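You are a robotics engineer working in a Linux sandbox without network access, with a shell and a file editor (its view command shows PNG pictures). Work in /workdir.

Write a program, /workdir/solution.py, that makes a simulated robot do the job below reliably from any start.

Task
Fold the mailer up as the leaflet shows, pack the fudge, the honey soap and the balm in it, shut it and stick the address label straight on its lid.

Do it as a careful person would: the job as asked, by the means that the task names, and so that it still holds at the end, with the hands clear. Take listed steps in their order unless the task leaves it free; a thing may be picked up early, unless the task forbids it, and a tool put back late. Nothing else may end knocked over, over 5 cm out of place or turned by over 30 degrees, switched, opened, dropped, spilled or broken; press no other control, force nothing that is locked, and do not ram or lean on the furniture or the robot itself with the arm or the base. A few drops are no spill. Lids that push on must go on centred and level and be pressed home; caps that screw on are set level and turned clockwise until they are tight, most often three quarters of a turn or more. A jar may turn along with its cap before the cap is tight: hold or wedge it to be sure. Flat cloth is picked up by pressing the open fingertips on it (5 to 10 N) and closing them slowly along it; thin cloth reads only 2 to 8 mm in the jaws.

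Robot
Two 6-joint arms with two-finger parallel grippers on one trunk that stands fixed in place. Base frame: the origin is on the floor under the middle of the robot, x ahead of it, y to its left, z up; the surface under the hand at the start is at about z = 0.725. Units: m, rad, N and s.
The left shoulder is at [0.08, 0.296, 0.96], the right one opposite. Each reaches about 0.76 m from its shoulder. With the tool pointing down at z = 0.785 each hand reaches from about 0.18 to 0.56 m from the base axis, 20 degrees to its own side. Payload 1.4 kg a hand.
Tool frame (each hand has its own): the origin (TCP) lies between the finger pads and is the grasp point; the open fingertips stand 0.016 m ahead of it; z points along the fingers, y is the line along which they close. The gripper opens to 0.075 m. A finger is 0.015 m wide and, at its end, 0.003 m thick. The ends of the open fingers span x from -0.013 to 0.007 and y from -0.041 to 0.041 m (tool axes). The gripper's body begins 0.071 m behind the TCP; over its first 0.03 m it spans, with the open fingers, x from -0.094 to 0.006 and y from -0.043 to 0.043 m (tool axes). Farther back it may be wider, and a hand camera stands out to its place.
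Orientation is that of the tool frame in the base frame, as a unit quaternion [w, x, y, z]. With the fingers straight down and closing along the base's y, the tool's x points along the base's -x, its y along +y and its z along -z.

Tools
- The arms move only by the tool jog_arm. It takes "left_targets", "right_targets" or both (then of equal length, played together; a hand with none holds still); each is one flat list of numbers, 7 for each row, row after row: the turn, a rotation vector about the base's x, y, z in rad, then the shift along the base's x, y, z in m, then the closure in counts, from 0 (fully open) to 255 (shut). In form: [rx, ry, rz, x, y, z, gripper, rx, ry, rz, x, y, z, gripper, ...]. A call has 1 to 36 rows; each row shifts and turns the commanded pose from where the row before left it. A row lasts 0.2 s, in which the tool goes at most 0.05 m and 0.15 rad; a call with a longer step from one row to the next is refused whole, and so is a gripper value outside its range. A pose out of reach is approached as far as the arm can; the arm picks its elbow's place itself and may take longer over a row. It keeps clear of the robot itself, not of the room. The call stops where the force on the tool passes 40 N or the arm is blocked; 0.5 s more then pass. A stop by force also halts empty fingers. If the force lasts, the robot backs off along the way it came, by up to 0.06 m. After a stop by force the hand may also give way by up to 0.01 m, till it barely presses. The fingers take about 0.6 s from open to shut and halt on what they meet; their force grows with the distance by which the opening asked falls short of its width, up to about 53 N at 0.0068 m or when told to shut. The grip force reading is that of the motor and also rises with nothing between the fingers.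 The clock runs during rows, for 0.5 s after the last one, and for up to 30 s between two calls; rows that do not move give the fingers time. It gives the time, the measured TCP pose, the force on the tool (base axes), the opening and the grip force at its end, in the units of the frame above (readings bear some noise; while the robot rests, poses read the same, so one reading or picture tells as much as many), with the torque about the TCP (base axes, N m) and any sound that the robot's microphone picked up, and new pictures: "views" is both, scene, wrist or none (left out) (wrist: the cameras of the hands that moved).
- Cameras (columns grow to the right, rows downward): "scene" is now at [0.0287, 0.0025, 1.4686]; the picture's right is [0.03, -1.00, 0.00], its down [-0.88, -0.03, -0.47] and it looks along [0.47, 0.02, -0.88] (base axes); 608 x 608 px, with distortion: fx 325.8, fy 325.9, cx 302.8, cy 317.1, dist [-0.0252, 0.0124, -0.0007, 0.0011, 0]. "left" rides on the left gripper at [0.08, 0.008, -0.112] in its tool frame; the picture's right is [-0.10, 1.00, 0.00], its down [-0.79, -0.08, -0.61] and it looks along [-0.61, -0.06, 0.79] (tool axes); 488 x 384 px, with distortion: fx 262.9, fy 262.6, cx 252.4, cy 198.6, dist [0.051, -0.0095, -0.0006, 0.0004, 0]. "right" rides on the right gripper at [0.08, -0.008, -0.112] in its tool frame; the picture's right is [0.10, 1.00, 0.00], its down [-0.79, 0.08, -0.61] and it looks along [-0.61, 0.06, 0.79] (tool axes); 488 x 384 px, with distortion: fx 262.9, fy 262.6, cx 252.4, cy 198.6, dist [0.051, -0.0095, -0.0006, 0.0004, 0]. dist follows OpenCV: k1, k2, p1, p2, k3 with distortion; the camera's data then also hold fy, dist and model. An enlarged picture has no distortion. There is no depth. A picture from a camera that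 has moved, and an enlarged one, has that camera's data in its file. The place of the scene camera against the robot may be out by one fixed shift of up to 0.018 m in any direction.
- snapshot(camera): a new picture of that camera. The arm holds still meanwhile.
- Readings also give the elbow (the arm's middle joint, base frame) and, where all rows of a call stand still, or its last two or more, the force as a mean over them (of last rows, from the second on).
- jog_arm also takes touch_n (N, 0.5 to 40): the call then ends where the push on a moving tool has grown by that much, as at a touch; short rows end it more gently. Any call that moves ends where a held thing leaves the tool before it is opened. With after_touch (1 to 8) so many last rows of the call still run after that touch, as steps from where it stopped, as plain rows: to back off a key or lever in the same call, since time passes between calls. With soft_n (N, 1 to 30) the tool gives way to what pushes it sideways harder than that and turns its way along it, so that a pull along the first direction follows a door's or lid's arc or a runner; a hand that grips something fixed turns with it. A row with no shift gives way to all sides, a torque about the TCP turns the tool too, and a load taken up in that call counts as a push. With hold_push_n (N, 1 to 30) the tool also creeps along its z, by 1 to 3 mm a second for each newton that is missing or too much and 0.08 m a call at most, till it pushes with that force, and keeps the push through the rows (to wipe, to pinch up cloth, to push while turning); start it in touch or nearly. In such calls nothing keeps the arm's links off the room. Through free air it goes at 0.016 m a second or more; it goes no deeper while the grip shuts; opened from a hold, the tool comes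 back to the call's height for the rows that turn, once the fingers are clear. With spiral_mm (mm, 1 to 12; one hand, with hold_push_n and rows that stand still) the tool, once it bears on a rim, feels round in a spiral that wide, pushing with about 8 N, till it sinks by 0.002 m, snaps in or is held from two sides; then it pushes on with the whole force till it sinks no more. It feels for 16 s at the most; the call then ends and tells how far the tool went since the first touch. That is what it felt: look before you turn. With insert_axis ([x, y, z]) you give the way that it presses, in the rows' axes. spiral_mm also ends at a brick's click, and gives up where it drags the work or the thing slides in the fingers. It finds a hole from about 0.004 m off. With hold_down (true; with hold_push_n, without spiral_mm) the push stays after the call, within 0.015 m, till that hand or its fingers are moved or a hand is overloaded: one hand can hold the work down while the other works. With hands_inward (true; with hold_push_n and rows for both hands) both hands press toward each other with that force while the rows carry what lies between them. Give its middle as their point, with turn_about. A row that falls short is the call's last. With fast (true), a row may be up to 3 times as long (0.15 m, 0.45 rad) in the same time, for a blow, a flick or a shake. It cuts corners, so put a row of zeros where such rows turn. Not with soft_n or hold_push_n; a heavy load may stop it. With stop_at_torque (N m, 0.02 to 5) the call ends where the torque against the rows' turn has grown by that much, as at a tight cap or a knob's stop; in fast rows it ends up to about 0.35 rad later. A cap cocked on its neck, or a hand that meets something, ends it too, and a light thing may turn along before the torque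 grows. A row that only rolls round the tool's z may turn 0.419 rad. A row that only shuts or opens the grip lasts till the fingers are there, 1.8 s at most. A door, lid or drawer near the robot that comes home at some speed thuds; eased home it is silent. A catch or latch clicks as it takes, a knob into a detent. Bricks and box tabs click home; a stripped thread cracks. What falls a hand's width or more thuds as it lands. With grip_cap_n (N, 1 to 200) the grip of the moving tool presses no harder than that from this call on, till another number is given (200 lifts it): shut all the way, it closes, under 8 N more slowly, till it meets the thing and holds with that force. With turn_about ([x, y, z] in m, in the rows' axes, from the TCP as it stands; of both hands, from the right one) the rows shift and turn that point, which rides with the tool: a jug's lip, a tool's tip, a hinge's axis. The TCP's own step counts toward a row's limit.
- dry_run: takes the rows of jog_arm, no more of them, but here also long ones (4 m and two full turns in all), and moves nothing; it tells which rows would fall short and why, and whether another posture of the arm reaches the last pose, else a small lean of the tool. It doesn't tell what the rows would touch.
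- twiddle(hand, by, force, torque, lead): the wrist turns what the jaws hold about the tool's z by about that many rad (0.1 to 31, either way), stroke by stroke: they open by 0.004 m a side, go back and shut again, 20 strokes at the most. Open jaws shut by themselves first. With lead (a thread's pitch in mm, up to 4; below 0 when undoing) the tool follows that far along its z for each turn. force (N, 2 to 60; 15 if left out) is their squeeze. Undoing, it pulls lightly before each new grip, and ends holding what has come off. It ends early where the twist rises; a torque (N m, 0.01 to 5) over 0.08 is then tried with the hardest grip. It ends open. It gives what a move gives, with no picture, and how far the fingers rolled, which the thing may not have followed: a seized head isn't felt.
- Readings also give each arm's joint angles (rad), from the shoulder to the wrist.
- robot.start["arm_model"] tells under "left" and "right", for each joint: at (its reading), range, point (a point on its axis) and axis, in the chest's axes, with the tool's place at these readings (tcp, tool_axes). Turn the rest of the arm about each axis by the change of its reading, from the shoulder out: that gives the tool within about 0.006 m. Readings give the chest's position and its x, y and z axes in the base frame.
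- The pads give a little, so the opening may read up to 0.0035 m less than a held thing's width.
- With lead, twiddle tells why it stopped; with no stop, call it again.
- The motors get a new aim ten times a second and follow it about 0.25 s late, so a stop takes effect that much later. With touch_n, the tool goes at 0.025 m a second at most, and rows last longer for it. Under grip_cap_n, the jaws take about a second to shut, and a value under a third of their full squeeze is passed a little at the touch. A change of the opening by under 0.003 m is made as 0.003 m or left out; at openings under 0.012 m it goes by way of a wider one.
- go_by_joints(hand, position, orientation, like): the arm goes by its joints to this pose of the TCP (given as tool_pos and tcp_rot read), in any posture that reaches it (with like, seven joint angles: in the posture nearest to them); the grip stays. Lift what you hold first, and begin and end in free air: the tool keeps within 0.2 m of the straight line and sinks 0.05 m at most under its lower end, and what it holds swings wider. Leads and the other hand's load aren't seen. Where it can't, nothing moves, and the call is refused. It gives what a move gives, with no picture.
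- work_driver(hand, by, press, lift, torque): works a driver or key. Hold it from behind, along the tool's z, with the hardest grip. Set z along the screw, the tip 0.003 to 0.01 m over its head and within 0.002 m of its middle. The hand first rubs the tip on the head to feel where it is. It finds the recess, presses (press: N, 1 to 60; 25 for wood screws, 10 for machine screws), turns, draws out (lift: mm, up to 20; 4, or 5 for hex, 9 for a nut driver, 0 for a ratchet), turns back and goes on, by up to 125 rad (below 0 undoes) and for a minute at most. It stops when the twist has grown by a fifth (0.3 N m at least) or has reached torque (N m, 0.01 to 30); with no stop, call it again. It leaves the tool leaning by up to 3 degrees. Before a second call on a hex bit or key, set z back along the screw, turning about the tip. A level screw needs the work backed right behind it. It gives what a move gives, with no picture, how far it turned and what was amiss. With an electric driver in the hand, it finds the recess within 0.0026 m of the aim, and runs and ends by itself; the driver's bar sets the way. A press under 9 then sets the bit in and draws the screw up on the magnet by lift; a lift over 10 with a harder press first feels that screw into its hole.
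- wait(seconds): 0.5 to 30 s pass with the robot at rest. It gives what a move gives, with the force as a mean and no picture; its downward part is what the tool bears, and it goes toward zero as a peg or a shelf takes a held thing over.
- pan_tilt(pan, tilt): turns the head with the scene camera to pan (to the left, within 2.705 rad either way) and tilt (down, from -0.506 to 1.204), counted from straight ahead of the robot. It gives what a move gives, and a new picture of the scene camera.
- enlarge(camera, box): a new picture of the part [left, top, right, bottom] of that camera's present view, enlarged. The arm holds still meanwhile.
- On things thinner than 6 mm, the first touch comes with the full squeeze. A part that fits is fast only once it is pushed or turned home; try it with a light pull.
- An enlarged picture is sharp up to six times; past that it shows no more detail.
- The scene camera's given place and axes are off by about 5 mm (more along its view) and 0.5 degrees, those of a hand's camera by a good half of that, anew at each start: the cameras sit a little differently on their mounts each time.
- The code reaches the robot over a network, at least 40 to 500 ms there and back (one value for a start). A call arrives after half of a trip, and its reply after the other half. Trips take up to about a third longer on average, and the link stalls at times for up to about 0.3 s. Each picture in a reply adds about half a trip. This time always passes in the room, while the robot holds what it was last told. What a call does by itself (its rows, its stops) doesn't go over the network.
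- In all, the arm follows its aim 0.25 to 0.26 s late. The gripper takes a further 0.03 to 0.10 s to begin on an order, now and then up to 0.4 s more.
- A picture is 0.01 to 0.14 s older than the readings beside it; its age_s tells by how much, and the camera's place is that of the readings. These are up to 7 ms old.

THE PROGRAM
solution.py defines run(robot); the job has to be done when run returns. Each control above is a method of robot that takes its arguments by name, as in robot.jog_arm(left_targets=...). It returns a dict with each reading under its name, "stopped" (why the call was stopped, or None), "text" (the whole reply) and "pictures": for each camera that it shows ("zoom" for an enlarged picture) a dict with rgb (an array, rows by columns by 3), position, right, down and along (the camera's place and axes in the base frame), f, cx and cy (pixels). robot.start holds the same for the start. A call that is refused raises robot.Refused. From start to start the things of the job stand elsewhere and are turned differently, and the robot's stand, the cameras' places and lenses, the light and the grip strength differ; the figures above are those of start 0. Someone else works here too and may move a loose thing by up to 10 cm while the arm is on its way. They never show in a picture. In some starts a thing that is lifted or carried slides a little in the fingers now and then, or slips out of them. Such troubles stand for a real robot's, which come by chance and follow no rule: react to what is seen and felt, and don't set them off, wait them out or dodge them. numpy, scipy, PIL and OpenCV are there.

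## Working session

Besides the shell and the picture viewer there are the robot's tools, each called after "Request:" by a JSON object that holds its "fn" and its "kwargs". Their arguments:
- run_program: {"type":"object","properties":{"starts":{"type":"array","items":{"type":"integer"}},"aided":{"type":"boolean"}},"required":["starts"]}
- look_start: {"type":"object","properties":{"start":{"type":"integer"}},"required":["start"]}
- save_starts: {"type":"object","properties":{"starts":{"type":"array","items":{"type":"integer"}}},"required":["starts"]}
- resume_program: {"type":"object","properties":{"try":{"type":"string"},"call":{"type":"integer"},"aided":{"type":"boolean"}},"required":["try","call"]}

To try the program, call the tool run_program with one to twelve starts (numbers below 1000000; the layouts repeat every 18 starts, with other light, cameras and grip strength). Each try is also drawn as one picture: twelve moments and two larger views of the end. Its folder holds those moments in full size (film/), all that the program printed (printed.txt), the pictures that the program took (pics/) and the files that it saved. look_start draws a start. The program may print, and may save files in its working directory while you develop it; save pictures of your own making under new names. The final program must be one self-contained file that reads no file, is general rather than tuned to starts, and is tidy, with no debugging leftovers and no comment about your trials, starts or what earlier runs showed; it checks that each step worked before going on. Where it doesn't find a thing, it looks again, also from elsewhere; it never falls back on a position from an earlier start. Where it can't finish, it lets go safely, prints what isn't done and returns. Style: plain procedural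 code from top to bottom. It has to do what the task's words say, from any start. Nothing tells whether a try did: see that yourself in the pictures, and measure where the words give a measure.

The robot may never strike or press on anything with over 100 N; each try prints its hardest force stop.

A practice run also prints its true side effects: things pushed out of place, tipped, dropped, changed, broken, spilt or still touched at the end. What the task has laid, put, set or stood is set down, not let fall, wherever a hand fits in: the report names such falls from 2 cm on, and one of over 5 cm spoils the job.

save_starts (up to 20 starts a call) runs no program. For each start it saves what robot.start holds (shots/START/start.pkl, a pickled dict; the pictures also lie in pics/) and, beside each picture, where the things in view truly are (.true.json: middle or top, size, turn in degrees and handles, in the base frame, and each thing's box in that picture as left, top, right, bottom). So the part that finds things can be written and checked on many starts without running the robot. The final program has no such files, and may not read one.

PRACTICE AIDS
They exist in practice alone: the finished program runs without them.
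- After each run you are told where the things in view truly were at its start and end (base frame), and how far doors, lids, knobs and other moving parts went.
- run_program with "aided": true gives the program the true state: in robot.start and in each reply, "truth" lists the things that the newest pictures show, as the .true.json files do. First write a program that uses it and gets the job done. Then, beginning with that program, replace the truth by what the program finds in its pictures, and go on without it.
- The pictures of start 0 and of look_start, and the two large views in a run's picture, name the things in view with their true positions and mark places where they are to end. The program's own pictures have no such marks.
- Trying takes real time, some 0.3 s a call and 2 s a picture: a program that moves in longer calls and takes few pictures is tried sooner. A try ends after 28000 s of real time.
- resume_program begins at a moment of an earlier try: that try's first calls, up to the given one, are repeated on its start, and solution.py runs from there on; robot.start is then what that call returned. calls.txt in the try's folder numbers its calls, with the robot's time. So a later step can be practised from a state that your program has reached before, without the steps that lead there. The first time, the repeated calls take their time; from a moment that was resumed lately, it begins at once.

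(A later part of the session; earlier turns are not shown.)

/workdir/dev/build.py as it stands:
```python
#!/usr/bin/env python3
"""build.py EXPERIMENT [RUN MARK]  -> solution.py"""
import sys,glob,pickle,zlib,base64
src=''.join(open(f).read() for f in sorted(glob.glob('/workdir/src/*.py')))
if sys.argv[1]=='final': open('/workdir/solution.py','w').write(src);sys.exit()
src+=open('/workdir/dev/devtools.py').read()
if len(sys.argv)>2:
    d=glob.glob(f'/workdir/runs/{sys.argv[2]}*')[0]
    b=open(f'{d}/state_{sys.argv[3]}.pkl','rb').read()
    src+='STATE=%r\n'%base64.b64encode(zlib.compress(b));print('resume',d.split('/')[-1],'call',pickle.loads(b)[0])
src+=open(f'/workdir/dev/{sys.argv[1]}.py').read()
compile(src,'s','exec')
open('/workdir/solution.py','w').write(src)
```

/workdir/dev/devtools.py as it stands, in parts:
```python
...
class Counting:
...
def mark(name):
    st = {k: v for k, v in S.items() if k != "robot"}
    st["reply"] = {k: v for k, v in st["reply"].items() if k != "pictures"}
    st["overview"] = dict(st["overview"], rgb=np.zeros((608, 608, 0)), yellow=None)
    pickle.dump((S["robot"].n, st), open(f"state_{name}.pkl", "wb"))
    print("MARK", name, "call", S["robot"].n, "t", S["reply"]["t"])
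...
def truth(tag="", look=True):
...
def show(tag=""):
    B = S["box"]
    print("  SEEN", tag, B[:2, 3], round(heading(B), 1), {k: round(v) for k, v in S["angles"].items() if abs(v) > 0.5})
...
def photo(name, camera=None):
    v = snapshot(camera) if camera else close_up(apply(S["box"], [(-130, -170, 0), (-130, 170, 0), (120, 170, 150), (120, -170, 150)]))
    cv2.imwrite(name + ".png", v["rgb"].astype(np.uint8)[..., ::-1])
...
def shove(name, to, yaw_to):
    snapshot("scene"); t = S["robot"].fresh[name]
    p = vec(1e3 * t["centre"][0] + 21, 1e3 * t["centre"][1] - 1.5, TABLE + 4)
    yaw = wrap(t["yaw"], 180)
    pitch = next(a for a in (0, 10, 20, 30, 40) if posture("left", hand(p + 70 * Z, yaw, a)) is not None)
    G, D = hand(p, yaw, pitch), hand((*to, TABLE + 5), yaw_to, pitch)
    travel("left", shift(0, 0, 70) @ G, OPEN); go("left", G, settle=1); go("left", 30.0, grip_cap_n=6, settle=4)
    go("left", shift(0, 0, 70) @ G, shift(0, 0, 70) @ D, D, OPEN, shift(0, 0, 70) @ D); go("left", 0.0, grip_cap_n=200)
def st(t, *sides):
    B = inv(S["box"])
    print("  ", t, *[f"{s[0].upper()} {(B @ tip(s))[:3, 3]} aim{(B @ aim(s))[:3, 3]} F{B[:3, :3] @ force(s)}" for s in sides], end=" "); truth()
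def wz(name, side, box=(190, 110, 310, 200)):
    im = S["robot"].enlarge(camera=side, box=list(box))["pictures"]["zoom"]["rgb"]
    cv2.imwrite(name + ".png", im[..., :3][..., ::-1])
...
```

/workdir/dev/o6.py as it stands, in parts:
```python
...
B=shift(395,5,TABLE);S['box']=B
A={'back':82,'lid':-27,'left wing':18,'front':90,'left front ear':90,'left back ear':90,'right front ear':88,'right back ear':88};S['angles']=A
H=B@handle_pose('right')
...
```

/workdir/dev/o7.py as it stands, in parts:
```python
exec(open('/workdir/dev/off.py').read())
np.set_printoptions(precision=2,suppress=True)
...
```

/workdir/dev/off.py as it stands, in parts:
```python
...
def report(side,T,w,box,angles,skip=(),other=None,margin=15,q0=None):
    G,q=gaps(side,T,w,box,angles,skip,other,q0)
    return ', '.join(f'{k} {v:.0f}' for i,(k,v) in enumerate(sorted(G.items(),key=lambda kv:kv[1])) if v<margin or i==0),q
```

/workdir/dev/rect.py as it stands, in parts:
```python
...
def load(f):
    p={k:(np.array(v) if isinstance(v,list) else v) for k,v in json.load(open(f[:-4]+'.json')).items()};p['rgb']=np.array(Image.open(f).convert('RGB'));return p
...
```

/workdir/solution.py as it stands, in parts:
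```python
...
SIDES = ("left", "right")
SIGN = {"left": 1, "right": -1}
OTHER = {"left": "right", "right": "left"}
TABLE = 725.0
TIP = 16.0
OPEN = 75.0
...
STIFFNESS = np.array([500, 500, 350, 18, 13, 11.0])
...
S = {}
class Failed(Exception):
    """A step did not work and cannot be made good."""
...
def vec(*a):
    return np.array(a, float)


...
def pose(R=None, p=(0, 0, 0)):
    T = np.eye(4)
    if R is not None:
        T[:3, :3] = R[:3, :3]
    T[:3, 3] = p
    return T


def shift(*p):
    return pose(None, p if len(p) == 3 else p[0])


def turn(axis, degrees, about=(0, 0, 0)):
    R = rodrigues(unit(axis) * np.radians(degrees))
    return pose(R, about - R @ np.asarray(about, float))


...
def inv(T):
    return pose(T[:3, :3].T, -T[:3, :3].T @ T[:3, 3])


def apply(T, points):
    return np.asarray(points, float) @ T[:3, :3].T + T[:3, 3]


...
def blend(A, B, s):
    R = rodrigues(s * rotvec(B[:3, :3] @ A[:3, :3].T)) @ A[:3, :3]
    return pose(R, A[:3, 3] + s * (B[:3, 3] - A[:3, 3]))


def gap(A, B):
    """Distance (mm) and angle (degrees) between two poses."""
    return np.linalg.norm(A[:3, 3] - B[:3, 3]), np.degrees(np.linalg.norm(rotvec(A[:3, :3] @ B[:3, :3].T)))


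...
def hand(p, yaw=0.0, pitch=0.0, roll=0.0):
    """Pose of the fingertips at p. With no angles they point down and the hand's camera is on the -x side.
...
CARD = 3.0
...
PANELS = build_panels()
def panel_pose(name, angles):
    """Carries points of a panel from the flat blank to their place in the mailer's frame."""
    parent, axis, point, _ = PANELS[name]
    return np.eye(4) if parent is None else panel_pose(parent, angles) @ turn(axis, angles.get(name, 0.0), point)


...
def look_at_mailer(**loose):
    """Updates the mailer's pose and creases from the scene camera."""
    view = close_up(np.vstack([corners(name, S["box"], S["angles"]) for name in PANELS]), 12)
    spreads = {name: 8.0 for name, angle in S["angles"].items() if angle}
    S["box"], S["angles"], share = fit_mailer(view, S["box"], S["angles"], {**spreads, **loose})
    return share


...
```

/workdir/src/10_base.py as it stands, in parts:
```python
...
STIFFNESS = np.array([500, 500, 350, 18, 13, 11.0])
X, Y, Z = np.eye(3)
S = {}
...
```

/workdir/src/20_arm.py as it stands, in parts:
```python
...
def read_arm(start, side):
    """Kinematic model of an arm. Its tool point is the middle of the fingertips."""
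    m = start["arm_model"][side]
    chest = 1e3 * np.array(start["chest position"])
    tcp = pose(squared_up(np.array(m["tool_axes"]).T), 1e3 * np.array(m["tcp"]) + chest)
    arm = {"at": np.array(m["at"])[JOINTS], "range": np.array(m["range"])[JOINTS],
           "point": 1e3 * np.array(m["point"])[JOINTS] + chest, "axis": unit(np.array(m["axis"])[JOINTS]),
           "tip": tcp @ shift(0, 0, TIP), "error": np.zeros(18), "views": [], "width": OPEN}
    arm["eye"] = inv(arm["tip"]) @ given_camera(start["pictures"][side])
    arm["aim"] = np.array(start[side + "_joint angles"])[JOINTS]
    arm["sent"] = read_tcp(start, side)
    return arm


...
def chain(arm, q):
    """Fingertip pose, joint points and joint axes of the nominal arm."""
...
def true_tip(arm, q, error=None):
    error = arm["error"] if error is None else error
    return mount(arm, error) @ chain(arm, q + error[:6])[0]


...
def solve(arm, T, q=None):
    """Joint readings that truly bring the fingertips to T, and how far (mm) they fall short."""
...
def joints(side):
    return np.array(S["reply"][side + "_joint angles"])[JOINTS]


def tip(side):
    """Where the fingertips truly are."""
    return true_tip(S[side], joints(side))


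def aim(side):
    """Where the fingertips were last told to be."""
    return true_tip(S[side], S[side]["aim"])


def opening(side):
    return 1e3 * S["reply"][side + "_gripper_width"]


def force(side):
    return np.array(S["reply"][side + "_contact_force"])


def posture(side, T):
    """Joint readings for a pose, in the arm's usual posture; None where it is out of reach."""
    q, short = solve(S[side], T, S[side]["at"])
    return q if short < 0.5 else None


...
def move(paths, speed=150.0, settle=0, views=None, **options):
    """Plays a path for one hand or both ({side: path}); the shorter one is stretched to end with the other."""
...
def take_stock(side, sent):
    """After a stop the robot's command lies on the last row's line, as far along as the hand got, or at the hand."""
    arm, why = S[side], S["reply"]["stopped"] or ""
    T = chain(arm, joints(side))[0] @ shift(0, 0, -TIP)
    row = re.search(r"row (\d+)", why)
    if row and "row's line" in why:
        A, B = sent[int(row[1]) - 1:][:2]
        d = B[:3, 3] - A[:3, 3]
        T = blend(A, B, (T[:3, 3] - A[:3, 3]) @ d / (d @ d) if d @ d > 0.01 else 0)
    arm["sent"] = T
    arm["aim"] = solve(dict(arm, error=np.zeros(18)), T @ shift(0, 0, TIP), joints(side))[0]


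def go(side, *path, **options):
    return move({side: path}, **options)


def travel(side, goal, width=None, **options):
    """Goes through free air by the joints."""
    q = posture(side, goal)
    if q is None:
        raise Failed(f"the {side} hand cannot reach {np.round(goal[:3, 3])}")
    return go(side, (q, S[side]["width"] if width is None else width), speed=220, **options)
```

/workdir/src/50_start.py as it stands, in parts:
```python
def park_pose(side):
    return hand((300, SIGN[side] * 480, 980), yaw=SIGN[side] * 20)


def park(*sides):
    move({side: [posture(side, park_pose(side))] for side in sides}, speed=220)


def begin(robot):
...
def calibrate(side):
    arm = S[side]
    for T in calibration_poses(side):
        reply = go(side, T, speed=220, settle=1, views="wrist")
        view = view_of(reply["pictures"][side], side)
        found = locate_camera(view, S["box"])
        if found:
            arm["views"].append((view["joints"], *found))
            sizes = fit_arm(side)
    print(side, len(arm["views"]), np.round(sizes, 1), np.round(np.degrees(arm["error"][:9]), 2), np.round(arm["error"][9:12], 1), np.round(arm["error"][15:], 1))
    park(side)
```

```bash
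cd /workdir
python - <<'EOF'
import re
s=open('src/20_arm.py').read()
old=s[s.index('def travel('):]
new='''def travel(goals, width=None):
    """Goes through free air by the joints ({side: pose}).

    There an arm rests where it is told to, so a miss shows that the robot has changed its command in a stop.
    """
    for _ in range(3):
        paths = {}
        for side, goal in goals.items():
            q = posture(side, goal)
            if q is None:
                raise Failed(f"the {side} hand cannot reach {np.round(goal[:3, 3])}")
            paths[side] = [(q, S[side]["width"] if width is None else width)]
        move(paths, speed=220, settle=1)
        astray = [side for side in goals if np.any(np.array(gap(tip(side), goals[side])) > (3.0, 1.5))]
        if not astray:
            return
        for side in astray:
            print("   [resync]", side, gap(tip(side), goals[side]))  #D
            S[side]["aim"] = joints(side)
            S[side]["sent"] = chain(S[side], joints(side))[0] @ shift(0, 0, -TIP)
'''
open('src/20_arm.py','w').write(s.replace(old,new))
s=open('src/50_start.py').read()
s=s.replace('''    move({side: [posture(side, park_pose(side))] for side in sides}, speed=220)''','''    travel({side: park_pose(side) for side in sides})''')
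s=s.replace('''np.round(arm["error"][15:], 1))''','''np.round(arm["error"][15:], 1))  #D''')
open('src/50_start.py','w').write(s)
s=open('dev/build.py').read()
s=s.replace("open('/workdir/solution.py','w').write(src);sys.exit()","open('/workdir/solution.py','w').write(''.join(l for l in src.splitlines(True) if not l.rstrip().endswith('#D')));sys.exit()")
open('dev/build.py','w').write(s)
s=open('dev/devtools.py').read()
s=s.replace('travel("left", shift(0, 0, 70) @ G, OPEN)','travel({"left": shift(0, 0, 70) @ G}, OPEN)')
open('dev/devtools.py','w').write(s)
EOF
mv src/60_fold.py dev/old_60_fold.py
cat > src/60_handling.py <<'EOF'


# ---------------------------------------------------------------- ways of handling card

FINGERS = np.array([(x, y * np.interp(h, (0, 15, 28, 42, 58), (3, 5, 8, 13, 19)), -h) for h in range(0, 60, 2) for y in (-1, 1)
                    for x in np.linspace(7, -4 - 0.97 * h, 8)])


def pause(seconds):
    S["reply"] = S["robot"].wait(seconds=seconds)


def up(height, T):
    return shift(0, 0, height) @ T


def here(side):
    """The fingertips' place in the mailer's frame."""
    return apply(inv(S["box"]), tip(side)[:3, 3])


def on(name, angle, point):
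    """Where a point given on the flat blank lies in the mailer's frame, when its panel is folded by this angle."""
    return apply(panel_pose(name, {**S["angles"], name: angle}), point)


def from_side(side, p, behind, above, spin=0.0):
    """The hand reaching in to p from its own side, its wrist swung by these angles towards the lid and upwards."""
    sign = SIGN[side]
    return S["box"] @ hand(p, -sign * behind, 0, -sign * (90 - above)) @ turn(Z, sign * spin)


def touching(name, angle, point, T):
    """The shut hand, turned as T, with its tips at a point of a folded panel and backed off till it only touches the outside."""
    panel = S["box"] @ panel_pose(name, {**S["angles"], name: angle})
    T = pose(T, apply(panel, (*point, CARD / 2)))
    p = apply(inv(panel) @ T, FINGERS)
    outline = PANELS[name][3].astype(np.float32)
    over = np.array([cv2.pointPolygonTest(outline, (float(u), float(v)), False) >= 0 for u, v, _ in p])
    return shift(-panel[:3, 2] * np.max(p[over, 2])) @ T


def reached(side, T):
    q, short = solve(S[side], T, joints(side))
    if short > 8:
        raise Failed(f"the {side} hand cannot reach {np.round(T[:3, 3])}")
    return q


def lead(side, T, width=None, **options):
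    """Goes to a pose against a load, ahead of it by as much as the soft joints are now behind."""
    q = reached(side, T) + S[side]["aim"] - joints(side)
    return go(side, (q, S[side]["width"] if width is None else width), **{"speed": 80, **options})


def loaded(side, T, push, point=(0, 0, 0)):
    """Joint aims that make the soft arm rest at T while a point of the hand pushes with this force (N)."""
    q = reached(side, T)
    now, points, axes = chain(S[side], q)
    return q + np.cross(axes, (apply(now, point) - points) / 1e3) @ push / STIFFNESS


def bear_down(side, spot, load):
    """From a place without load just above a spot, presses straight down on it with about this force."""
    free = force(side)[2]
    go(side, loaded(side, up(-load / 12, spot), -0.8 * load * Z), speed=40, settle=2)
    for _ in range(4):
        missing = load - (force(side)[2] - free)
        if abs(missing) < 1.5 + 0.1 * load:
            break
        go(side, up(-np.clip(missing / 4, -2, 3), aim(side)), speed=20, settle=2)


def hold(side, spot, load, above=80):
    """Presses the shut fingers on a spot of the mailer, which follows them as far as they slide."""
    travel({side: up(above, spot)}, 0.0)
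    go(side, up(6, spot), settle=1)
    bear_down(side, spot, load)
    S["box"] = shift((tip(side) - spot)[:3, 3] * (1, 1, 0)) @ S["box"]


def ease_off(*sides, rise=60):
    """Lets the arms' springs relax and lifts the hands."""
    move({side: [up(aim(side)[2, 3] - tip(side)[2, 3], tip(side)), up(8, tip(side))] for side in sides}, speed=40)
    move({side: [up(rise, aim(side))] for side in sides}, speed=200)


def drag(goal, spots):
    """Slides the mailer over the table under the fingertips of both hands."""
    travel({side: up(90, S["box"] @ spots[side]) for side in SIDES}, 0.0)
    move({side: [up(6, S["box"] @ spots[side])] for side in SIDES}, settle=1)
    for side in SIDES:
        bear_down(side, S["box"] @ spots[side], 9)
    carry = goal @ inv(S["box"])
    ends = {side: carry @ tip(side) for side in SIDES}
    for _ in range(3):
        move({side: [shift((ends[side] - tip(side))[:3, 3] * (1, 1, 0)) @ aim(side)] for side in SIDES}, speed=60, settle=1)
    ease_off(*SIDES)
    S["box"] = blend(S["box"], goal, 0.85)


def take_handle(side):
    """Pinches the raised front wall, stands it upright and holds the mailer down by it."""
    def grip(angle):
        return S["box"] @ turn(Y, angle - 90, (-56.5, 0, CARD / 2)) @ hand((-56.5, SIGN[side] * 38, 27), -SIGN[side] * 90, 33)

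    G = grip(S["angles"]["front"])
    travel({side: up(40, G @ shift(0, 0, -45))}, 36.0)
    go(side, G @ shift(0, 0, -45), G, speed=100, settle=1)
    go(side, 0.0, settle=3, grip_cap_n=200)
    go(side, grip(90), speed=40, settle=1)
    S["angles"]["front"] = 90.0
    bear_down(side, grip(90), 10)
    look_at_mailer()
    S["handle"] = inv(S["box"]) @ tip(side)
    st("handle", side); show(); print(opening(side))  #D


def leave_handle(side):
    go(side, tip(side), speed=40)
    go(side, 25.0, settle=1)
    go(side, aim(side) @ shift(0, 0, -50), up(50, aim(side) @ shift(0, 0, -60)), speed=150)
    S["angles"]["front"] = 84.0
EOF
cat > src/70_fold.py <<'EOF'


# ---------------------------------------------------------------- folding

def bend_wing():
    """Bends the left wing up from the flat blank by a push on its edge, so that it can be pinched."""
    def pusher(v, w):
        return S["box"] @ hand((186, v, w), 0, 5, -15)

    hold("right", S["box"] @ hand((140, 35, CARD), 40, 32), 18)
    travel({"left": pusher(143, 70)}, 0.0)
    go("left", pusher(143, 6), settle=1)
    bear_down("left", pusher(143, 0), 3)
    st("down", "left", "right")  #D
    w = apply(inv(S["box"]), aim("left")[:3, 3])[2]
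    go("left", *[pusher(v, w + rise) for v, rise in ((128, 1.5), (114, 4))], speed=30, settle=1)
    st("in", "left")  #D
    arc = [pusher(60 + 54 * np.cos(a), w + 6 + 54 * np.sin(a)) for a in np.radians((0, 2, 5, 11, 20, 28, 36, 45, 54, 63))]
    go("left", *arc[:7], speed=30, settle=1); st("36", "left"); arc = arc[7:]  #D
    go("left", *arc, speed=30)
    pause(3)
    st("bent", "left")  #D
    go("left", pusher(125, 50), pusher(150, 80), speed=100)
    ease_off("right")
    park(*SIDES)
    S["angles"]["left wing"] = 40.0
    look_at_mailer(**{"left wing": 25})
    show(); truth()  #D


def lift_lid():
    """Pinches the bent wing and swings lid and back wall up by it."""
    def grip(back, wing):
        flat = hand((184, 116, CARD / 2), 0, 0, -90)
        return S["box"] @ panel_pose("left wing", {"back": back, "left wing": wing}) @ flat

    hold("right", S["box"] @ hand((-32, -5, CARD), 90, 17, -17), 22)
    wing = S["angles"]["left wing"]
    travel({"left": grip(0, wing) @ shift(0, 0, -70)}, 22.0)
    go("left", grip(0, wing), speed=100, settle=1)
    st("around", "left", "right")  #D
    go("left", 0.0, settle=3)
    st("pinched", "left"); print(opening("left"))  #D
    for back, bend in ((15, wing), (35, 30), (60, 15), (80, 5), (92, 0)):
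        lead("left", grip(back, bend))
        st(back, "left", "right")  #D
    pause(2)
    go("left", grip(75, 10), grip(52, 15), speed=100)
    go("left", 30.0, settle=1)
    go("left", aim("left") @ shift(0, 0, -50))
    S["angles"].update({"back": 48.0, "left wing": 15.0})
    look_at_mailer(back=15, lid=10)
    show(); truth()  #D


def raise_back_wall():
    """Pushes the half-raised back wall far over from outside, so that it springs back to about upright."""
    def pusher(angle, r, v, behind, above):
        return from_side("left", on("back", angle, (56.5 + r, v, -5)), behind, above)

    now = S["angles"]["back"] - 6
    go("left", (pusher(now, 70, 165, 12, 18), 0.0), pusher(now, 70, 74, 12, 18), settle=1)
    st("behind", "left")  #D
    for angle, r, behind, above in ((70, 60, 12, 18), (88, 55, 10, 20), (102, 53, 10, 25), (114, 52, 10, 30), (126, 52, 8, 35),
                                    (137, 52, 6, 38), (146, 52, 4, 40), (154, 52, 4, 40), (156, 52, 4, 40)):
        lead("left", pusher(angle, r, 74, behind, above))
        st(angle, "left")  #D
    pause(6)
    go("left", *[pusher(angle, 53, v, 10, above) for angle, v, above in ((110, 74, 30), (75, 74, 18), (75, 170, 18))], speed=80)
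    ease_off("right")
    go("left", up(100, aim("left")))
    park(*SIDES)
    S["angles"].update(back=80.0, lid=-25.0)
    look_at_mailer(back=10, lid=20)
    show(); truth()  #D


def raise_front_wall():
    """Rocks the mailer back by its lid, sets a fingertip under the front wall and pushes that far over."""
    def rocker(angle):
        a, b = apply(turn(Y, angle, (57, 0, 0)) @ panel_pose("lid", S["angles"]), [(119, 20, 4.5), (229, 20, 4.5)])
        return S["box"] @ hand(a + (b - a) * (126 - a[0]) / (b[0] - a[0]), -45, 30)

    def pusher(u, w, lean):
        return S["box"] @ hand((u, -25, w), 90, 10, -lean)

    def pushing(angle):
        lean = np.interp(angle, (20, 70, 150), (22, 30, 48))
        face = np.radians(lean - 8)
        u, _, w = on("front", angle, (-103.5, 0, -3))
        if angle < 70:
            u, _, w = on("front", angle, (-118.7, 0, 0)) + 18 * vec(np.sin(face), 0, -np.cos(face)) - 4.5 * X
        return pusher(u, max(w, 5), lean)

    travel({"right": pusher(-140, 60, 12), "left": shift(-30, 0, 30) @ rocker(0)}, 0.0)
    go("left", rocker(-2), settle=1)
    for angle in (8, 16, 22, 27):
        lead("left", rocker(angle), speed=50, settle=1)
    go("right", pusher(-135, 14, 15), pusher(-104, 8, 22), speed=80, settle=1)
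    bear_down("right", pusher(-104, 0, 22), 5)
    st("under", "right", "left")  #D
    go("left", shift(-30, 0, 70) @ aim("left"), speed=60)
    spot = S["box"] @ hand((10, -15, CARD), -90, 22)
    travel({"left": up(100, spot)})
    go("left", up(22, spot), up(12, spot), speed=80, settle=1)
    bear_down("left", spot, 22)
    S["angles"].update(front=20.0, back=S["angles"]["back"] - 8)
    look_at_mailer(front=15)
    st("held", "right", "left"); show()  #D
    for angle in (30, 42, 55, 72, 88, 102, 115, 127, 137, 145, 150, 152):
        lead("right", pushing(angle))
        st(angle, "right")  #D
    pause(6)
    go("right", pushing(120), pushing(90), pushing(72), shift(-15, 0, 80) @ pushing(72), speed=80)
    ease_off("left")
    park(*SIDES)
    S["angles"]["front"] = 82.0
    look_at_mailer()
    show(); truth()  #D


EAR_WAYS = {  # the ear's angle, then yaw, pitch and roll of the left hand that pushes it
    "front": ((-15, -85, 30, 15), (10, -70, 40, 5), (40, -45, 45, -10), (70, -20, 40, -25), (95, 0, 30, -35), (120, 0, 22, -42),
              (138, 0, 18, -45), (153, 0, 15, -45)),
    "back": ((-25, -10, 20, -45), (10, -20, 35, -35), (40, -30, 45, -30), (70, -30, 45, -30), (95, -30, 45, -30), (120, -30, 45, -30),
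             (138, -30, 45, -30), (153, -30, 45, -30))}


def fold_ear(side, wall):
    """Pushes an ear far in with the fingertips, so that it springs back to a right angle."""
    name, sign = f"{side} {wall} ear", SIGN[side]
    point = (-86 if wall == "front" else 86, sign * 130)
    way = [touching(name, angle, point, S["box"] @ hand((0, 0, 0), sign * yaw, pitch, sign * roll))
           for angle, yaw, pitch, roll in EAR_WAYS[wall]]
    outside = shift(S["box"][:3, 1] * sign * 30) @ way[0]
    travel({side: up(70, outside)}, 0.0)
    go(side, outside, way[0], speed=100, settle=1)
    for T in way[1:]:
        lead(side, T)
    pause(4)
    st("ear", side)  #D
    go(side, way[5], way[4], way[3], up(70, way[3]), speed=100)
    S["angles"][name] = 88.0


def straighten_back_wall(side):
    """Nudges the back wall upright, where its crease's friction holds it."""
    def pusher(angle, v=74):
        return from_side(side, on("back", angle, (105, SIGN[side] * v, -5)), 10, 20)

    travel({side: up(40, pusher(58, 170))}, 0.0)
    go(side, pusher(58, 150), pusher(58), speed=100, settle=1)
    for angle in (78, 90, 93):
        lead(side, pusher(angle), settle=1)
    go(side, pusher(72), pusher(72, 170), up(80, pusher(72, 170)), speed=100)
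    S["angles"]["back"] = 82.0


def straddling(side, outer, top, inner, r, low, u, pitch):
    """The open hand with one fingertip on the outer wall and one on the inner wall, folded by these angles; also its opening."""
    sign, angles = SIGN[side], {"left outer": outer, "left top": top, "left inner": inner}
    a = apply(panel_pose("left inner", angles), (0, 163.1 + r, -0.5))[1:]
    b = apply(panel_pose("left outer", angles), (0, 93.4 + low, -0.5))[1:]
    (v, w), (dv, dw) = (a + b) / 2, a - b
    lean = 90 - np.degrees(np.arctan2(-dv, dw))
    return S["box"] @ shift(u, sign * v, w) @ turn(X, -sign * lean) @ hand((0, 0, 0), 0, pitch), np.clip(np.hypot(dv, dw), 13, OPEN)


def raise_side(side):
    """Tilts the mailer by its front wall, sets the fingertips under the side wall and stands that up."""
    sign, other = SIGN[side], OTHER[side]

    def tilted(angle):
        return turn(X, sign * angle, (0, -sign * 93, 0))

    def under(tilt, angle, above, r=112, below=0):
        a = np.radians(angle)
        p = apply(tilted(tilt), (-15, sign * (93.4 + r * np.cos(a)), 1.5 + r * np.sin(a))) - below * Z
        return from_side(side, p, -8, above)

    go(other, tip(other), S["box"] @ tilted(24) @ S["handle"], speed=50, settle=1)
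    st("tilted", other)  #D
    travel({side: up(60, under(24, 0, 22, 170, 25))}, 0.0)
    go(side, under(24, 0, 22, 170, 25), under(24, 0, 22, 112, 25), under(24, 0, 20, 112, 8), speed=100, settle=1)
    st("under", side); photo("under")  #D
    move({other: [S["box"] @ tilted(12) @ S["handle"], up(2, S["box"] @ S["handle"])],
          side: [under(12, 28, 18), under(0, 55, 16)]}, speed=40, settle=1)
    bear_down(other, S["box"] @ S["handle"], 12)
    st("lowered", side, other)  #D
    for angle in (62, 72):
        lead(side, under(0, angle, 15))
    S["angles"].update({f"{side} outer": 67.0, f"{side} top": 7.0, f"{side} inner": 7.0})
    look_at_mailer()
    st("raised", side, other); show()  #D


def roll_side(side):
    """Rolls the inner wall over the ears between the two fingertips, then presses the wall down till its tabs click."""
    for state in ((88, 20, 16, 44, 38, -10, 10), (91, 42, 20, 46, 40, 5, 22), (91, 55, 38, 46, 34, 18, 33), (91, 68, 50, 46, 28, 28, 42),
                  (91, 78, 66, 46, 25, 33, 47), (91, 77, 86, 46, 22, 33, 49), (90, 72, 102, 46, 21, 31, 51)):
        lead(side, *straddling(side, *state), speed=60, settle=1)
        st(state[:3], side)  #D
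    go(side, 0.0, grip_cap_n=3, settle=4)
    leave_handle(OTHER[side])
    park(OTHER[side])
    st("squeezed", side); print(opening(side))  #D
    spot, free, clicks = tip(side), force(side)[2], 0
    for k in range(1, 12):
        reply = go(side, up(-2.0 * k, true_tip(S[side], loaded(side, spot, -min(2.0 * k, 14) * Z, (6, 0, -75)))), speed=20, settle=1)
        clicks += reply["text"].count("click")
        st(k, side)  #D
        if force(side)[2] - free > 27:
            break
    go(side, up(3, tip(side)), speed=30)
    go(side, 24.0, grip_cap_n=200, settle=1)
    go(side, aim(side) @ shift(0, 0, -60), up(60, aim(side) @ shift(0, 0, -70)), speed=100)
    park(side)
    S["angles"].update({f"{side} {name}": 90.0 for name in ("outer", "top", "inner")}, front=88.0, back=88.0)
    look_at_mailer()
    show(); truth()  #D
EOF
cat > dev/y1.py <<'EOF'
def run(robot):
    robot = Counting(robot, 0)
    begin(robot)
    for s in SIDES: calibrate(s)
    show(); truth(); mark("cal")
    drag(shift(345, -15, TABLE) @ turn(Z, 3), {s: hand((30, SIGN[s] * 125, CARD), 0) for s in SIDES})
    park(*SIDES)
    print(look_at_mailer()); show(); truth(); mark("p1")
    bend_wing(); mark("wing")
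    lift_lid(); mark("lid")
    raise_back_wall(); mark("back")
    drag(shift(405, 10, TABLE), {s: hand((-5, SIGN[s] * 125, CARD), -SIGN[s] * 90, 14) for s in SIDES}); park(*SIDES)
    print(look_at_mailer()); show(); mark("p2")
    raise_front_wall(); mark("front")
EOF
python dev/build.py y1; cat > dev/o8.py <<'EOF'
exec(open('/workdir/dev/off.py').read())
S["angles"]={}
for bx in ((345,-15,3),(280,60,0),(345,-100,0)):
  S["box"]=shift(bx[0],bx[1],TABLE)@turn(Z,bx[2])
  for spin in (0,-20,20,-35):
    print(bx,spin);q=None
    for back,wing in ((0,40),(15,40),(35,30),(60,15),(80,5),(92,0)):
        a={"back": back, "left wing": wing}
        T=S["box"] @ panel_pose("left wing", a) @ hand((184, 116, CARD / 2), 0, 0, -90)@turn(Y,spin)
        r,q=report("left",T,3,S["box"],a,("left wing",),q0=q)
        print('   ',back,r,np.degrees(q))
EOF
python dev/o8.py | head -60
```

```text
(345, -15, 3) 0
    0 fB-table 35 [ 6.3 68.6 63.  37.4 40.9 14.4]
    15 fA-lid 37 [ 7.2 51.8 88.8 13.7 43.6 14.4]
    35 j5 33 [  5.5  41.  112.8 -19.   35.5  12. ]
    60 j5 18 [  3.1  40.6 129.  -57.8  20.5   8.7]
    80 j4 3 [  2.4  44.  136.  -85.1  10.4   5.2]
    92 UNREACH -21 [  2.6  44.3 140.1 -86.9   5.6  -3. ]
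(345, -15, 3) -20
    0 fB-table 34 [  7.3  52.8 100.8 -11.2  49.7  34. ]
    15 fA-lid 35 [  8.4  44.2 116.7 -32.3  52.4  32.4]
    35 j4 16 [  6.2  46.9 130.9 -72.2  44.3  34.9]
    60 UNREACH -155 [  3.   61.1 138.7 -86.9  30.3  46.8]
    80 UNREACH -333 [  1.8  68.3 156.  -86.9  22.5  63.9]
    92 UNREACH -451 [  1.   72.8 171.6 -86.9  17.7  76.7]
(345, -15, 3) 20
    0 UNREACH -36 [ 7.3 98.5  3.9 86.9 39.6 -5.9]
    15 UNREACH -52 [ 8.1 99.   3.1 86.9 42.3 -6.2]
    35 UNREACH -230 [  7.1 116.9   3.1  86.9  35.6 -19.3]
    60 UNREACH -244 [  6.  116.9   3.1  86.9  26.1 -45.4]
    80 UNREACH -254 [  5.6 116.9   3.1  86.9  20.6 -74. ]
    92 UNREACH -260 [  5.3 116.9   3.1  86.9  17.9 -95.2]
(345, -15, 3) -35
    0 plate-table 30 [  9.9  49.7 117.4 -40.2  61.1  44.3]
    15 j4 26 [ 11.2  46.7 129.1 -62.2  63.9  41.6]
    35 UNREACH -80 [  9.   57.4 137.6 -86.9  56.8  44.9]
    60 UNREACH -379 [  5.3  64.3 173.9 -86.9  44.1  57.3]
    80 UNREACH -482 [  4.1 116.9   3.1  86.9  31.5  53.6]
    92 UNREACH -421 [  1.2 116.9   3.1  86.9   3.1  22.6]
(280, 60, 0) 0
    0 fB-table 35 [-1.  60.  80.9 40.3 40.  -1.5]
    15 fA-lid 37 [ -1.1  44.2 102.5  19.5  39.7  -1.7]
    35 j5 26 [ -4.7  34.  122.1  -3.7  27.5  -8.4]
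    60 j5 6 [ -9.2  31.  132.2 -10.4   8.4 -33.5]
    80 UNREACH -77 [ -11.1   50.6  108.2   86.9    5.6 -116.9]
    92 UNREACH -121 [ -11.8   52.2  110.7   86.9    9.4 -116.9]
(280, 60, 0) -20
    0 fB-table 34 [ -1.6  45.8 114.5  -8.3  43.2  20.1]
    15 fA-lid 35 [ -1.8  37.1 130.  -30.3  42.7  20.3]
    35 j4 15 [ -6.3  42.2 143.2 -73.   29.7  26.5]
    60 UNREACH -243 [-11.2  66.5 151.6 -86.9  15.   68.4]
    80 UNREACH -319 [-12.6  88.4  69.1  86.9  18.8 113.8]
    92 UNREACH -292 [-12.5  83.   72.2  86.9  25.9 116.9]
(280, 60, 0) 20
    0 UNREACH -74 [  1.3  88.5  26.1  86.9  43.2 -20. ]
    15 j4 23 [  1.5  62.9  65.1  65.   43.6 -20.1]
    35 j5 34 [ -1.   44.1  93.   45.3  35.6 -32.3]
    60 j5 23 [ -4.2  31.9 110.9  41.   24.8 -62. ]
    80 j5 19 [ -6.   24.9 121.1  46.3  21.1 -92.5]
    92 j6 8 [  -6.9   20.6  128.2   47.6   20.9 -109.6]
(280, 60, 0) -35
    0 plate-table 30 [ -0.3  43.8 131.9 -42.9  50.9  34.1]
    15 j4 20 [ -0.4  42.3 143.4 -67.9  50.8  34.1]
    35 UNREACH -130 [ -4.9  57.  153.4 -86.9  39.8  44.6]
    60 UNREACH -493 [-15.7 102.  173.9 -86.9  21.9  82.7]
    80 UNREACH -314 [-53.1 114.4 159.1 -86.9   3.1  14.1]
    92 UNREACH -509 [-68.8 116.9 127.2 -86.9   3.1 116.9]
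(345, -100, 0) 0
    0 fB-table 35 [16.5 75.6 49.1 36.6 42.7 24.8]
    15 fA-lid 37 [17.9 57.3 78.7 11.6 47.3 23.8]
    35 fA-lid 37 [ 17.3  45.9 105.  -23.3  42.1  21.3]
```

```bash
cd /workdir; cat > dev/o8.py <<'EOF'
exec(open('/workdir/dev/off.py').read())
S["angles"]={}
for bx in ((345,-15,3),(280,60,0),(345,-100,0),(280,-60,0),(360,60,0)):
  S["box"]=shift(bx[0],bx[1],TABLE)@turn(Z,bx[2])
  for spin in (0,8):
    print(bx,spin,end=' ');q=None
    for back,lid,wing in ((0,0,40),(35,0,40),(55,-5,35),(72,-15,30),(88,-27,25)):
        a={"back": back, "left wing": wing,"lid":lid}
        T=S["box"] @ panel_pose("left wing", a) @ hand((184, 116, CARD / 2), 0, 0, -90)@turn(Y,spin)
        r,q=report("left",T,3,S["box"],a,("left wing",),q0=q)
        print('|',r,end=' ')
    print(np.degrees(q))
EOF
python dev/o8.py | head -60
```

```text
(345, -15, 3) 0 | fB-table 35 | fA-lid 37 | fA-lid 37 | j3 34 | j4 27 [  6.7  28.5 144.5 -61.5  33.8   8.5]
(345, -15, 3) 8 | j4 22 | fA-lid 36 | fA-lid 36 | fA-lid 36 | j5 32 [  7.5  22.8 138.  -35.4  34.1  -2.7]
(280, 60, 0) 0 | fB-table 35 | fA-lid 37 | j5 30 | j5 23 | j5 16 [ -8.6  18.2 153.  -39.4  17.9 -13.6]
(280, 60, 0) 8 | j4 28 | fA-lid 36 | j5 32 | j5 26 | j5 20 [ -6.6  13.6 144.1  -8.5  22.2 -29.6]
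(345, -100, 0) 0 | fB-table 35 | fA-lid 37 | fA-lid 37 | j4 35 | j4 25 [ 21.1  33.4 136.2 -62.6  44.5  14.4]
(345, -100, 0) 8 | UNREACH -16 | UNREACH -305 | UNREACH -329 | UNREACH -330 | UNREACH -320 [ 20.2 116.9   3.1  86.9  38.4  -5.6]
(280, -60, 0) 0 | fB-table 35 | fA-lid 37 | j3 32 | j3 25 | j4 15 [ 18.   26.1 154.4 -72.5  41.6  13. ]
(280, -60, 0) 8 | plate-table 30 | fA-lid 36 | fA-lid 36 | j3 31 | j3 26 [ 18.5  18.3 148.6 -47.1  40.8   4.3]
(360, 60, 0) 0 | j4 22 | fA-lid 37 | j5 31 | j5 24 | j5 18 [ -6.6  28.8 134.4 -35.4  19.5  -9.5]
(360, 60, 0) 8 | UNREACH -29 | UNREACH -248 | UNREACH -261 | UNREACH -255 | UNREACH -243 [ -5.7 116.9   3.1  86.9  19.2 -52.7]
```

```bash
cd /workdir; python - <<'EOF'
s=open('src/70_fold.py').read()
a=s.index('def lift_lid'); b=s.index('def raise_back_wall')
s=s[:a]+'''def lift_lid():
    """Pinches the bent wing and swings lid and back wall up by it."""
    def grip(back, lid, wing):
        flat = hand((184, 116, CARD / 2), 0, 0, -90)
        return S["box"] @ panel_pose("left wing", {"back": back, "lid": lid, "left wing": wing}) @ flat

    hold("right", S["box"] @ hand((-32, -5, CARD), 90, 17, -17), 22)
    wing = S["angles"]["left wing"]
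    travel({"left": grip(0, 0, wing) @ shift(0, 0, -70)}, 22.0)
    go("left", grip(0, 0, wing), speed=100, settle=1)
    st("around", "left", "right")  #D
    go("left", 0.0, settle=3)
    st("pinched", "left"); print(opening("left"))  #D
    for angles in ((15, 0, wing), (35, 0, 35), (55, -5, 25), (72, -15, 15), (88, -27, 5)):
        lead("left", grip(*angles))
        st(angles, "left", "right")  #D
    pause(2)
    go("left", grip(70, -15, 10), grip(50, -5, 15), speed=100)
    go("left", 30.0, settle=1)
    go("left", aim("left") @ shift(0, 0, -50))
    S["angles"].update({"back": 48.0, "lid": -5.0, "left wing": 15.0})
    look_at_mailer(back=15, lid=10)
    show(); truth()  #D


'''+s[b:]
open('src/70_fold.py','w').write(s)
EOF
python dev/build.py y1
```

```text
(no output)
```

Request:
{"fn": "run_program", "kwargs": {"starts": [0], "aided": true}}

```text
start 0: the program crashed; ended at 133 s after 68 calls; force stops 0; side effects: gift is still touched; picture: runs/063_start0/film.png
truly, at the start (base frame, m): mailer middle [0.406, -0.031, 0.726], turned -90.0 degrees; fudge middle [0.55, 0.192, 0.734], turned 158.0 degrees; mailer inside top [0.41, -0.031, 0.728], turned -90.0 degrees; honey soap middle [0.38, 0.367, 0.734], turned -55.0 degrees; balm middle [0.502, 0.295, 0.734], turned 175.0 degrees; address label middle [0.464, -0.336, 0.8], turned -123.0 degrees; mailer left inner wall middle [0.405, 0.164, 0.726], turned to 0.0 degrees (shut 90.0, open 0.0); mailer left wall top middle [0.405, 0.129, 0.726], turned to 0.0 degrees (shut 90.0, open 0.0); mailer left outer wall middle [0.406, 0.094, 0.726], turned to -0.0 degrees (shut 90.0, open 0.0); label feeder middle [0.498, -0.358, 0.762], turned -123.0 degrees; mailer left front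 ear middle [0.319, 0.084, 0.726], turned to -0.0 degrees (shut 90.0, open 0.0); mailer left back ear middle [0.492, 0.085, 0.726], turned to 0.0 degrees (shut 90.0, open 0.0); mailer left lid wing middle [0.58, 0.075, 0.726], turned to 0.0 degrees (shut 90.0, open 0.0); mailer front wall middle [0.318, -0.031, 0.726], turned to 0.0 degrees (shut 90.0, open 0.0); mailer right inner wall middle [0.406, -0.225, 0.726], turned to 0.0 degrees (shut 90.0, open 0.0); mailer back wall middle [0.494, -0.03, 0.726], turned to -0.0 degrees (shut 90.0, open 0.0)
truly, at the end (base frame, m): mailer middle [0.341, -0.009, 0.726], turned -88.0 degrees; fudge middle [0.55, 0.192, 0.734], turned 158.0 degrees; mailer inside top [0.345, -0.008, 0.728], turned -88.0 degrees; honey soap middle [0.38, 0.367, 0.734], turned -55.0 degrees; balm middle [0.502, 0.295, 0.734], turned 175.0 degrees; address label middle [0.464, -0.336, 0.8], turned -123.0 degrees; mailer front wall middle [0.253, -0.012, 0.727], turned to 0.1 degrees (shut 90.0, open 0.0); mailer right front ear middle [0.258, -0.127, 0.727], turned to 0.0 degrees (shut 90.0, open 0.0); mailer right outer wall middle [0.345, -0.134, 0.726], turned to 0.0 degrees (shut 90.0, open 0.0); mailer back wall middle [0.429, -0.005, 0.726], turned to -0.0 degrees (shut 90.0, open 0.0); mailer left front ear middle [0.25, 0.103, 0.727], turned to 0.0 degrees (shut 90.0, open 0.0); mailer left outer wall middle [0.336, 0.116, 0.726], turned to 0.0 degrees (shut 90.0, open 0.0); mailer right wall top middle [0.346, -0.168, 0.727], turned to 0.7 degrees (shut 90.0, open 0.0); mailer right back ear middle [0.431, -0.12, 0.727], turned to 0.4 degrees (shut 90.0, open 0.0); mailer left wall top middle [0.335, 0.151, 0.727], turned to 0.6 degrees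 (shut 90.0, open 0.0); mailer left back ear middle [0.423, 0.109, 0.727], turned to 0.3 degrees (shut 90.0, open 0.0)
truly, parts that move: mailer left inner wall turns from 90 (shut) to 0 (open) degrees: 0 at the start, 0 to 0 on the way, -0 at the end; mailer left wall top turns from 90 (shut) to 0 (open) degrees: 0 at the start, 0 to 0.6 on the way, 0.6 at the end; mailer left outer wall turns from 90 (shut) to 0 (open) degrees: -0 at the start, -0 to -0 on the way, 0 at the end; mailer left front ear turns from 90 (shut) to 0 (open) degrees: -0 at the start, -0 to -0 on the way, 0 at the end; mailer left back ear turns from 90 (shut) to 0 (open) degrees: 0 at the start, 0 to 0.3 on the way, 0.3 at the end; mailer left lid wing turns from 90 (shut) to 0 (open) degrees: 0 at the start, 0 to 0.9 on the way, 0.9 at the end; mailer front wall turns from 90 (shut) to 0 (open) degrees: 0 at the start, 0 to 0.1 on the way, 0.1 at the end; mailer right inner wall turns from 90 (shut) to 0 (open) degrees: 0 at the start, 0 to 0 on the way, -0 at the end
left 9 [6.4 2.3 2.4 2.3 1.9 1.9 2.3 3.1 0.5] [ 0.2  1.2 -0.6  3.5 -1.1 -2.   0.5 -1.  -0. ] [34.7  1.8 -0.9] [ 4.1 -4.2 -2.4]
   [resync] left (np.float64(4.194760033547974), np.float64(0.3113891000754524))
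right 9 [2.5 3.  2.2 1.8 0.7 1.5 1.  2.1 1.6] [-0.6  0.2  0.4  0.6 -1.4  0.8 -0.6 -0.6 -0.1] [24.4 -2.9  0.7] [-0.5  0.5 -0.8]
   [resync] right (np.float64(3.6945296955575255), np.float64(0.2684928593289504))
  SEEN  [426. -32.] 0.0 {}
T 26  box[406, -31, 726],-90,0
MARK cal call 26 t 62.1
   [resync] left (np.float64(5.521714054570021), np.float64(0.4376981023947181))
   [resync] right (np.float64(4.659555267141677), np.float64(0.5585064912688038))
0.872113676731794
  SEEN  [354.2 -17.6] 2.5 {}
T 42  box[333, -16, 727],-87,0 Rt=1
MARK p1 call 42 t 86.2
   [resync] left (np.float64(3.096333096807516), np.float64(0.7051065380708422))
   down L [188.2 141.8   1.1] aim[185.1 145.2  -2.1] F[-4.6  0.9  7. ] R [139.8  34.8   2.9] aim[118.6  18.9 -16.2] F[-2.2 -2.7 20.3] T 50  box[333, -16, 727],-87,0
   in L [186.  134.9   0.1] aim[186.  114.    1.9] F[-0.9  9.9 11.4] T 52  box[333, -16, 727],-87,0
   36 L [189.4 103.3  30.7] aim[186.  103.7  35.6] F[ 0.   0.1 -1.2] T 54  box[333, -16, 727],-87,0 Lw=1
   bent L [189.9  82.3  51. ] aim[186.   84.5  52. ] F[-3.3  1.2  0.4] T 57  box[333, -16, 727],-87,0 Lw=1
   [resync] left (np.float64(5.707816622487861), np.float64(1.0330277185908483))
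  SEEN  [361.6 -10. ] 1.9 {'left wing': 1}
T 64  box[341, -9, 727],-88,0 Rt=1
MARK wing call 64 t 123.7
Traceback (most recent call last):
  File "solution.py", line 1098, in run
    lift_lid(); mark("lid")
    ~~~~~~~~^^
  File "solution.py", line 830, in lift_lid
    travel({"left": grip(0, 0, wing) @ shift(0, 0, -70)}, 22.0)
    ~~~~~~^^^^^^^^^^^^^^^^^^^^^^^^^^^^^^^^^^^^^^^^^^^^^^^^^^^^^
  File "solution.py", line 306, in travel
    raise Failed(f"the {side} hand cannot reach {np.round(goal[:3, 3])}")
<run_path>.Failed: the left hand cannot reach [534. 178. 728.]
```

```bash
cd /workdir; cat dev/x13.py; for k in 0 1; do grep -v "^truly" runs/062_start$k/printed.txt | cut -c1-170 | head -16; done
```

```text
def run(robot):
    robot = Counting(robot, 0)
    S.clear(); S.update(robot=robot, reply=robot.start, scene=np.eye(4))
    for side in SIDES: S[side] = read_arm(robot.start, side)
    move({side: [(park_pose(side), 0.0)] for side in SIDES}, speed=220)
    rng = np.random.default_rng(1); data = []
    last = {s: S[s]["aim"] for s in SIDES}
    for k in range(45):
        goal = {}
        for s in SIDES:
            while True:
                g = SIGN[s]
                T = hand((rng.uniform(300, 480), g * rng.uniform(170, 330), rng.uniform(930, 980)), g * rng.uniform(-90, 30), rng.uniform(0, 45), g * rng.uniform(-70, 20))
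                q = posture(s, T)
                if q is not None and apply(T, (0, 0, -200))[1] * g > 150: break
            goal[s] = [q]
        move(goal, speed=220, settle=1)
        data.append({s: (last[s], S[s]["aim"], joints(s), force(s)) for s in SIDES})
        last = {s: S[s]["aim"] for s in SIDES}
    pickle.dump((data, {s: S[s] for s in SIDES}), open("sag.pkl", "wb"))
```

```bash
cd /workdir; cat > dev/o9.py <<'EOF'
exec(open('/workdir/dev/off.py').read())
for k in range(3):
    data,arms=pickle.load(open(f'/workdir/runs/062_start{k}/sag.pkl','rb'))
    for s in SIDES:
        d=np.array([np.degrees(x[s][1]-x[s][2]) for x in data]); mv=np.array([np.degrees(x[s][1]-x[s][0]) for x in data])
        e=np.array([gap(chain(arms[s],x[s][1])[0],chain(arms[s],x[s][2])[0]) for x in data])
        print(k,s,'mean',np.round(d.mean(0),2).tolist(),'fric',np.round((d*np.sign(mv)).mean(0),2).tolist(),'sd',np.round(d.std(0),2).tolist(),'mm',np.round(np.percentile(e[:,0],[50,90,100]),1).tolist())
EOF
python dev/o9.py; sed -n 10,16p runs/063_start0/calls.txt | cut -c1-200
```

```text
0 left mean [-0.02, 0.01, -0.06, -0.13, -0.09, 0.11] fric [0.05, 0.17, 0.18, 0.41, 0.4, 0.34] sd [0.15, 0.27, 0.34, 0.48, 0.44, 0.42] mm [1.9, 2.8, 3.5]
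0 right mean [0.02, -0.08, 0.06, -0.03, -0.1, 0.06] fric [0.01, 0.14, 0.17, 0.2, 0.34, 0.35] sd [0.15, 0.29, 0.41, 0.37, 0.37, 0.43] mm [1.7, 2.8, 3.4]
1 left mean [-0.08, 0.15, -0.25, 0.02, -0.13, -0.08] fric [0.01, 0.13, 0.15, 0.39, 0.29, 0.34] sd [0.21, 0.27, 0.34, 0.48, 0.35, 0.46] mm [1.9, 3.0, 4.5]
1 right mean [0.09, 0.06, -0.02, -0.06, 0.01, 0.07] fric [0.06, 0.08, 0.11, 0.16, 0.3, 0.3] sd [0.2, 0.31, 0.4, 0.38, 0.33, 0.42] mm [1.7, 3.3, 4.8]
2 left mean [-0.07, 0.02, -0.05, -0.06, -0.16, -0.06] fric [0.05, 0.15, 0.14, 0.28, 0.34, 0.35] sd [0.12, 0.23, 0.25, 0.37, 0.36, 0.4] mm [1.5, 2.0, 3.1]
2 right mean [-0.01, -0.05, -0.04, 0.1, -0.02, 0.0] fric [0.04, 0.15, 0.11, 0.23, 0.33, 0.29] sd [0.15, 0.22, 0.26, 0.32, 0.37, 0.38] mm [1.6, 2.4, 3.2]
10 22.8 s jog_arm
11 25.1 s jog_arm
12 28.4 s jog_arm
13 31.9 s jog_arm
14 33.0 s jog_arm
15 36.2 s jog_arm
16 38.9 s jog_arm
```

```bash
cd /workdir; python - <<'EOF'
s=open('src/20_arm.py').read()
old=s[s.index('def travel('):]
new='''def travel(goals, width=None):
    """Goes through free air by the joints ({side: pose}).

    There an arm rests where it is told to, which shows where the robot has left its command after a stop.
    """
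    for _ in range(3):
        paths = {side: [(posture(side, goal), S[side]["width"] if width is None else width)] for side, goal in goals.items()}
        for side in goals:
            if paths[side][0][0] is None:
                raise Failed(f"the {side} hand cannot reach {np.round(goals[side][:3, 3])}")
        before = {side: joints(side) for side in goals}
        move(paths, speed=220, settle=1)
        for side in goals:
            arm = S[side]
            q = joints(side) + FRICTION * np.sign(joints(side) - before[side])
            far, angle = gap(true_tip(arm, q), goals[side])
            arm["lost"] = arm["lost"] and (far > 3.0 or angle > 1.2)
            if arm["lost"]:
                print("   [resync]", side, far, angle)  #D
                arm["aim"], arm["sent"] = q, chain(arm, q)[0] @ shift(0, 0, -TIP)
        if not any(S[side]["lost"] for side in goals):
            return
'''
s=s.replace(old,new)
s=s.replace('"views": [], "width": OPEN}','"views": [], "width": OPEN, "lost": True}')
s=s.replace('''    arm["sent"] = T
''','''    arm["sent"], arm["lost"] = T, True
''')
open('src/20_arm.py','w').write(s)
s=open('src/10_base.py').read()
s=s.replace('X, Y, Z = np.eye(3)','FRICTION = np.radians([0.04, 0.14, 0.15, 0.3, 0.33, 0.33])\nX, Y, Z = np.eye(3)')
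open('src/10_base.py','w').write(s)
s=open('src/60_handling.py').read()
s=s.replace('''    move({side: [up(aim(side)[2, 3] - tip(side)[2, 3], tip(side)), up(8, tip(side))] for side in sides}, speed=40)''','''    move({side: [up(2, tip(side)), up(10, tip(side))] for side in sides}, speed=50)''')
open('src/60_handling.py','w').write(s)
EOF
cat > dev/y2.py <<'EOF'
def run(robot):
    robot = Counting(robot, 0)
    begin(robot)
    for s in SIDES: calibrate(s)
    show(); truth(); mark("cal")
    drag(shift(345, -15, TABLE) @ turn(Z, 3), {s: hand((30, SIGN[s] * 125, CARD), 0) for s in SIDES})
    park(*SIDES)
    print(look_at_mailer()); show(); truth(); mark("p1")
    def pusher(v, w):
        return S["box"] @ hand((186, v, w), 0, 5, -15)
    hold("right", S["box"] @ hand((140, 35, CARD), 40, 32), 22)
    travel({"left": pusher(143, 70)}, 0.0)
    go("left", pusher(143, 6), settle=1); st("above", "left", "right"); mark("above")
    bear_down("left", pusher(143, 0), 3)
    st("down", "left", "right"); wz("d0", "left")
    w = apply(inv(S["box"]), aim("left")[:3, 3])[2]
    for k, (v, rise) in enumerate(((136, 1), (128, 2), (121, 3), (114, 4), (114, 6), (114, 8), (114, 10), (114, 12), (114, 16), (112, 24))):
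        go("left", pusher(v, w + rise), speed=30, settle=1); st((v, rise), "left"); wz("e%d" % k, "left")
EOF
python dev/build.py y2
```

```text
(no output)
```

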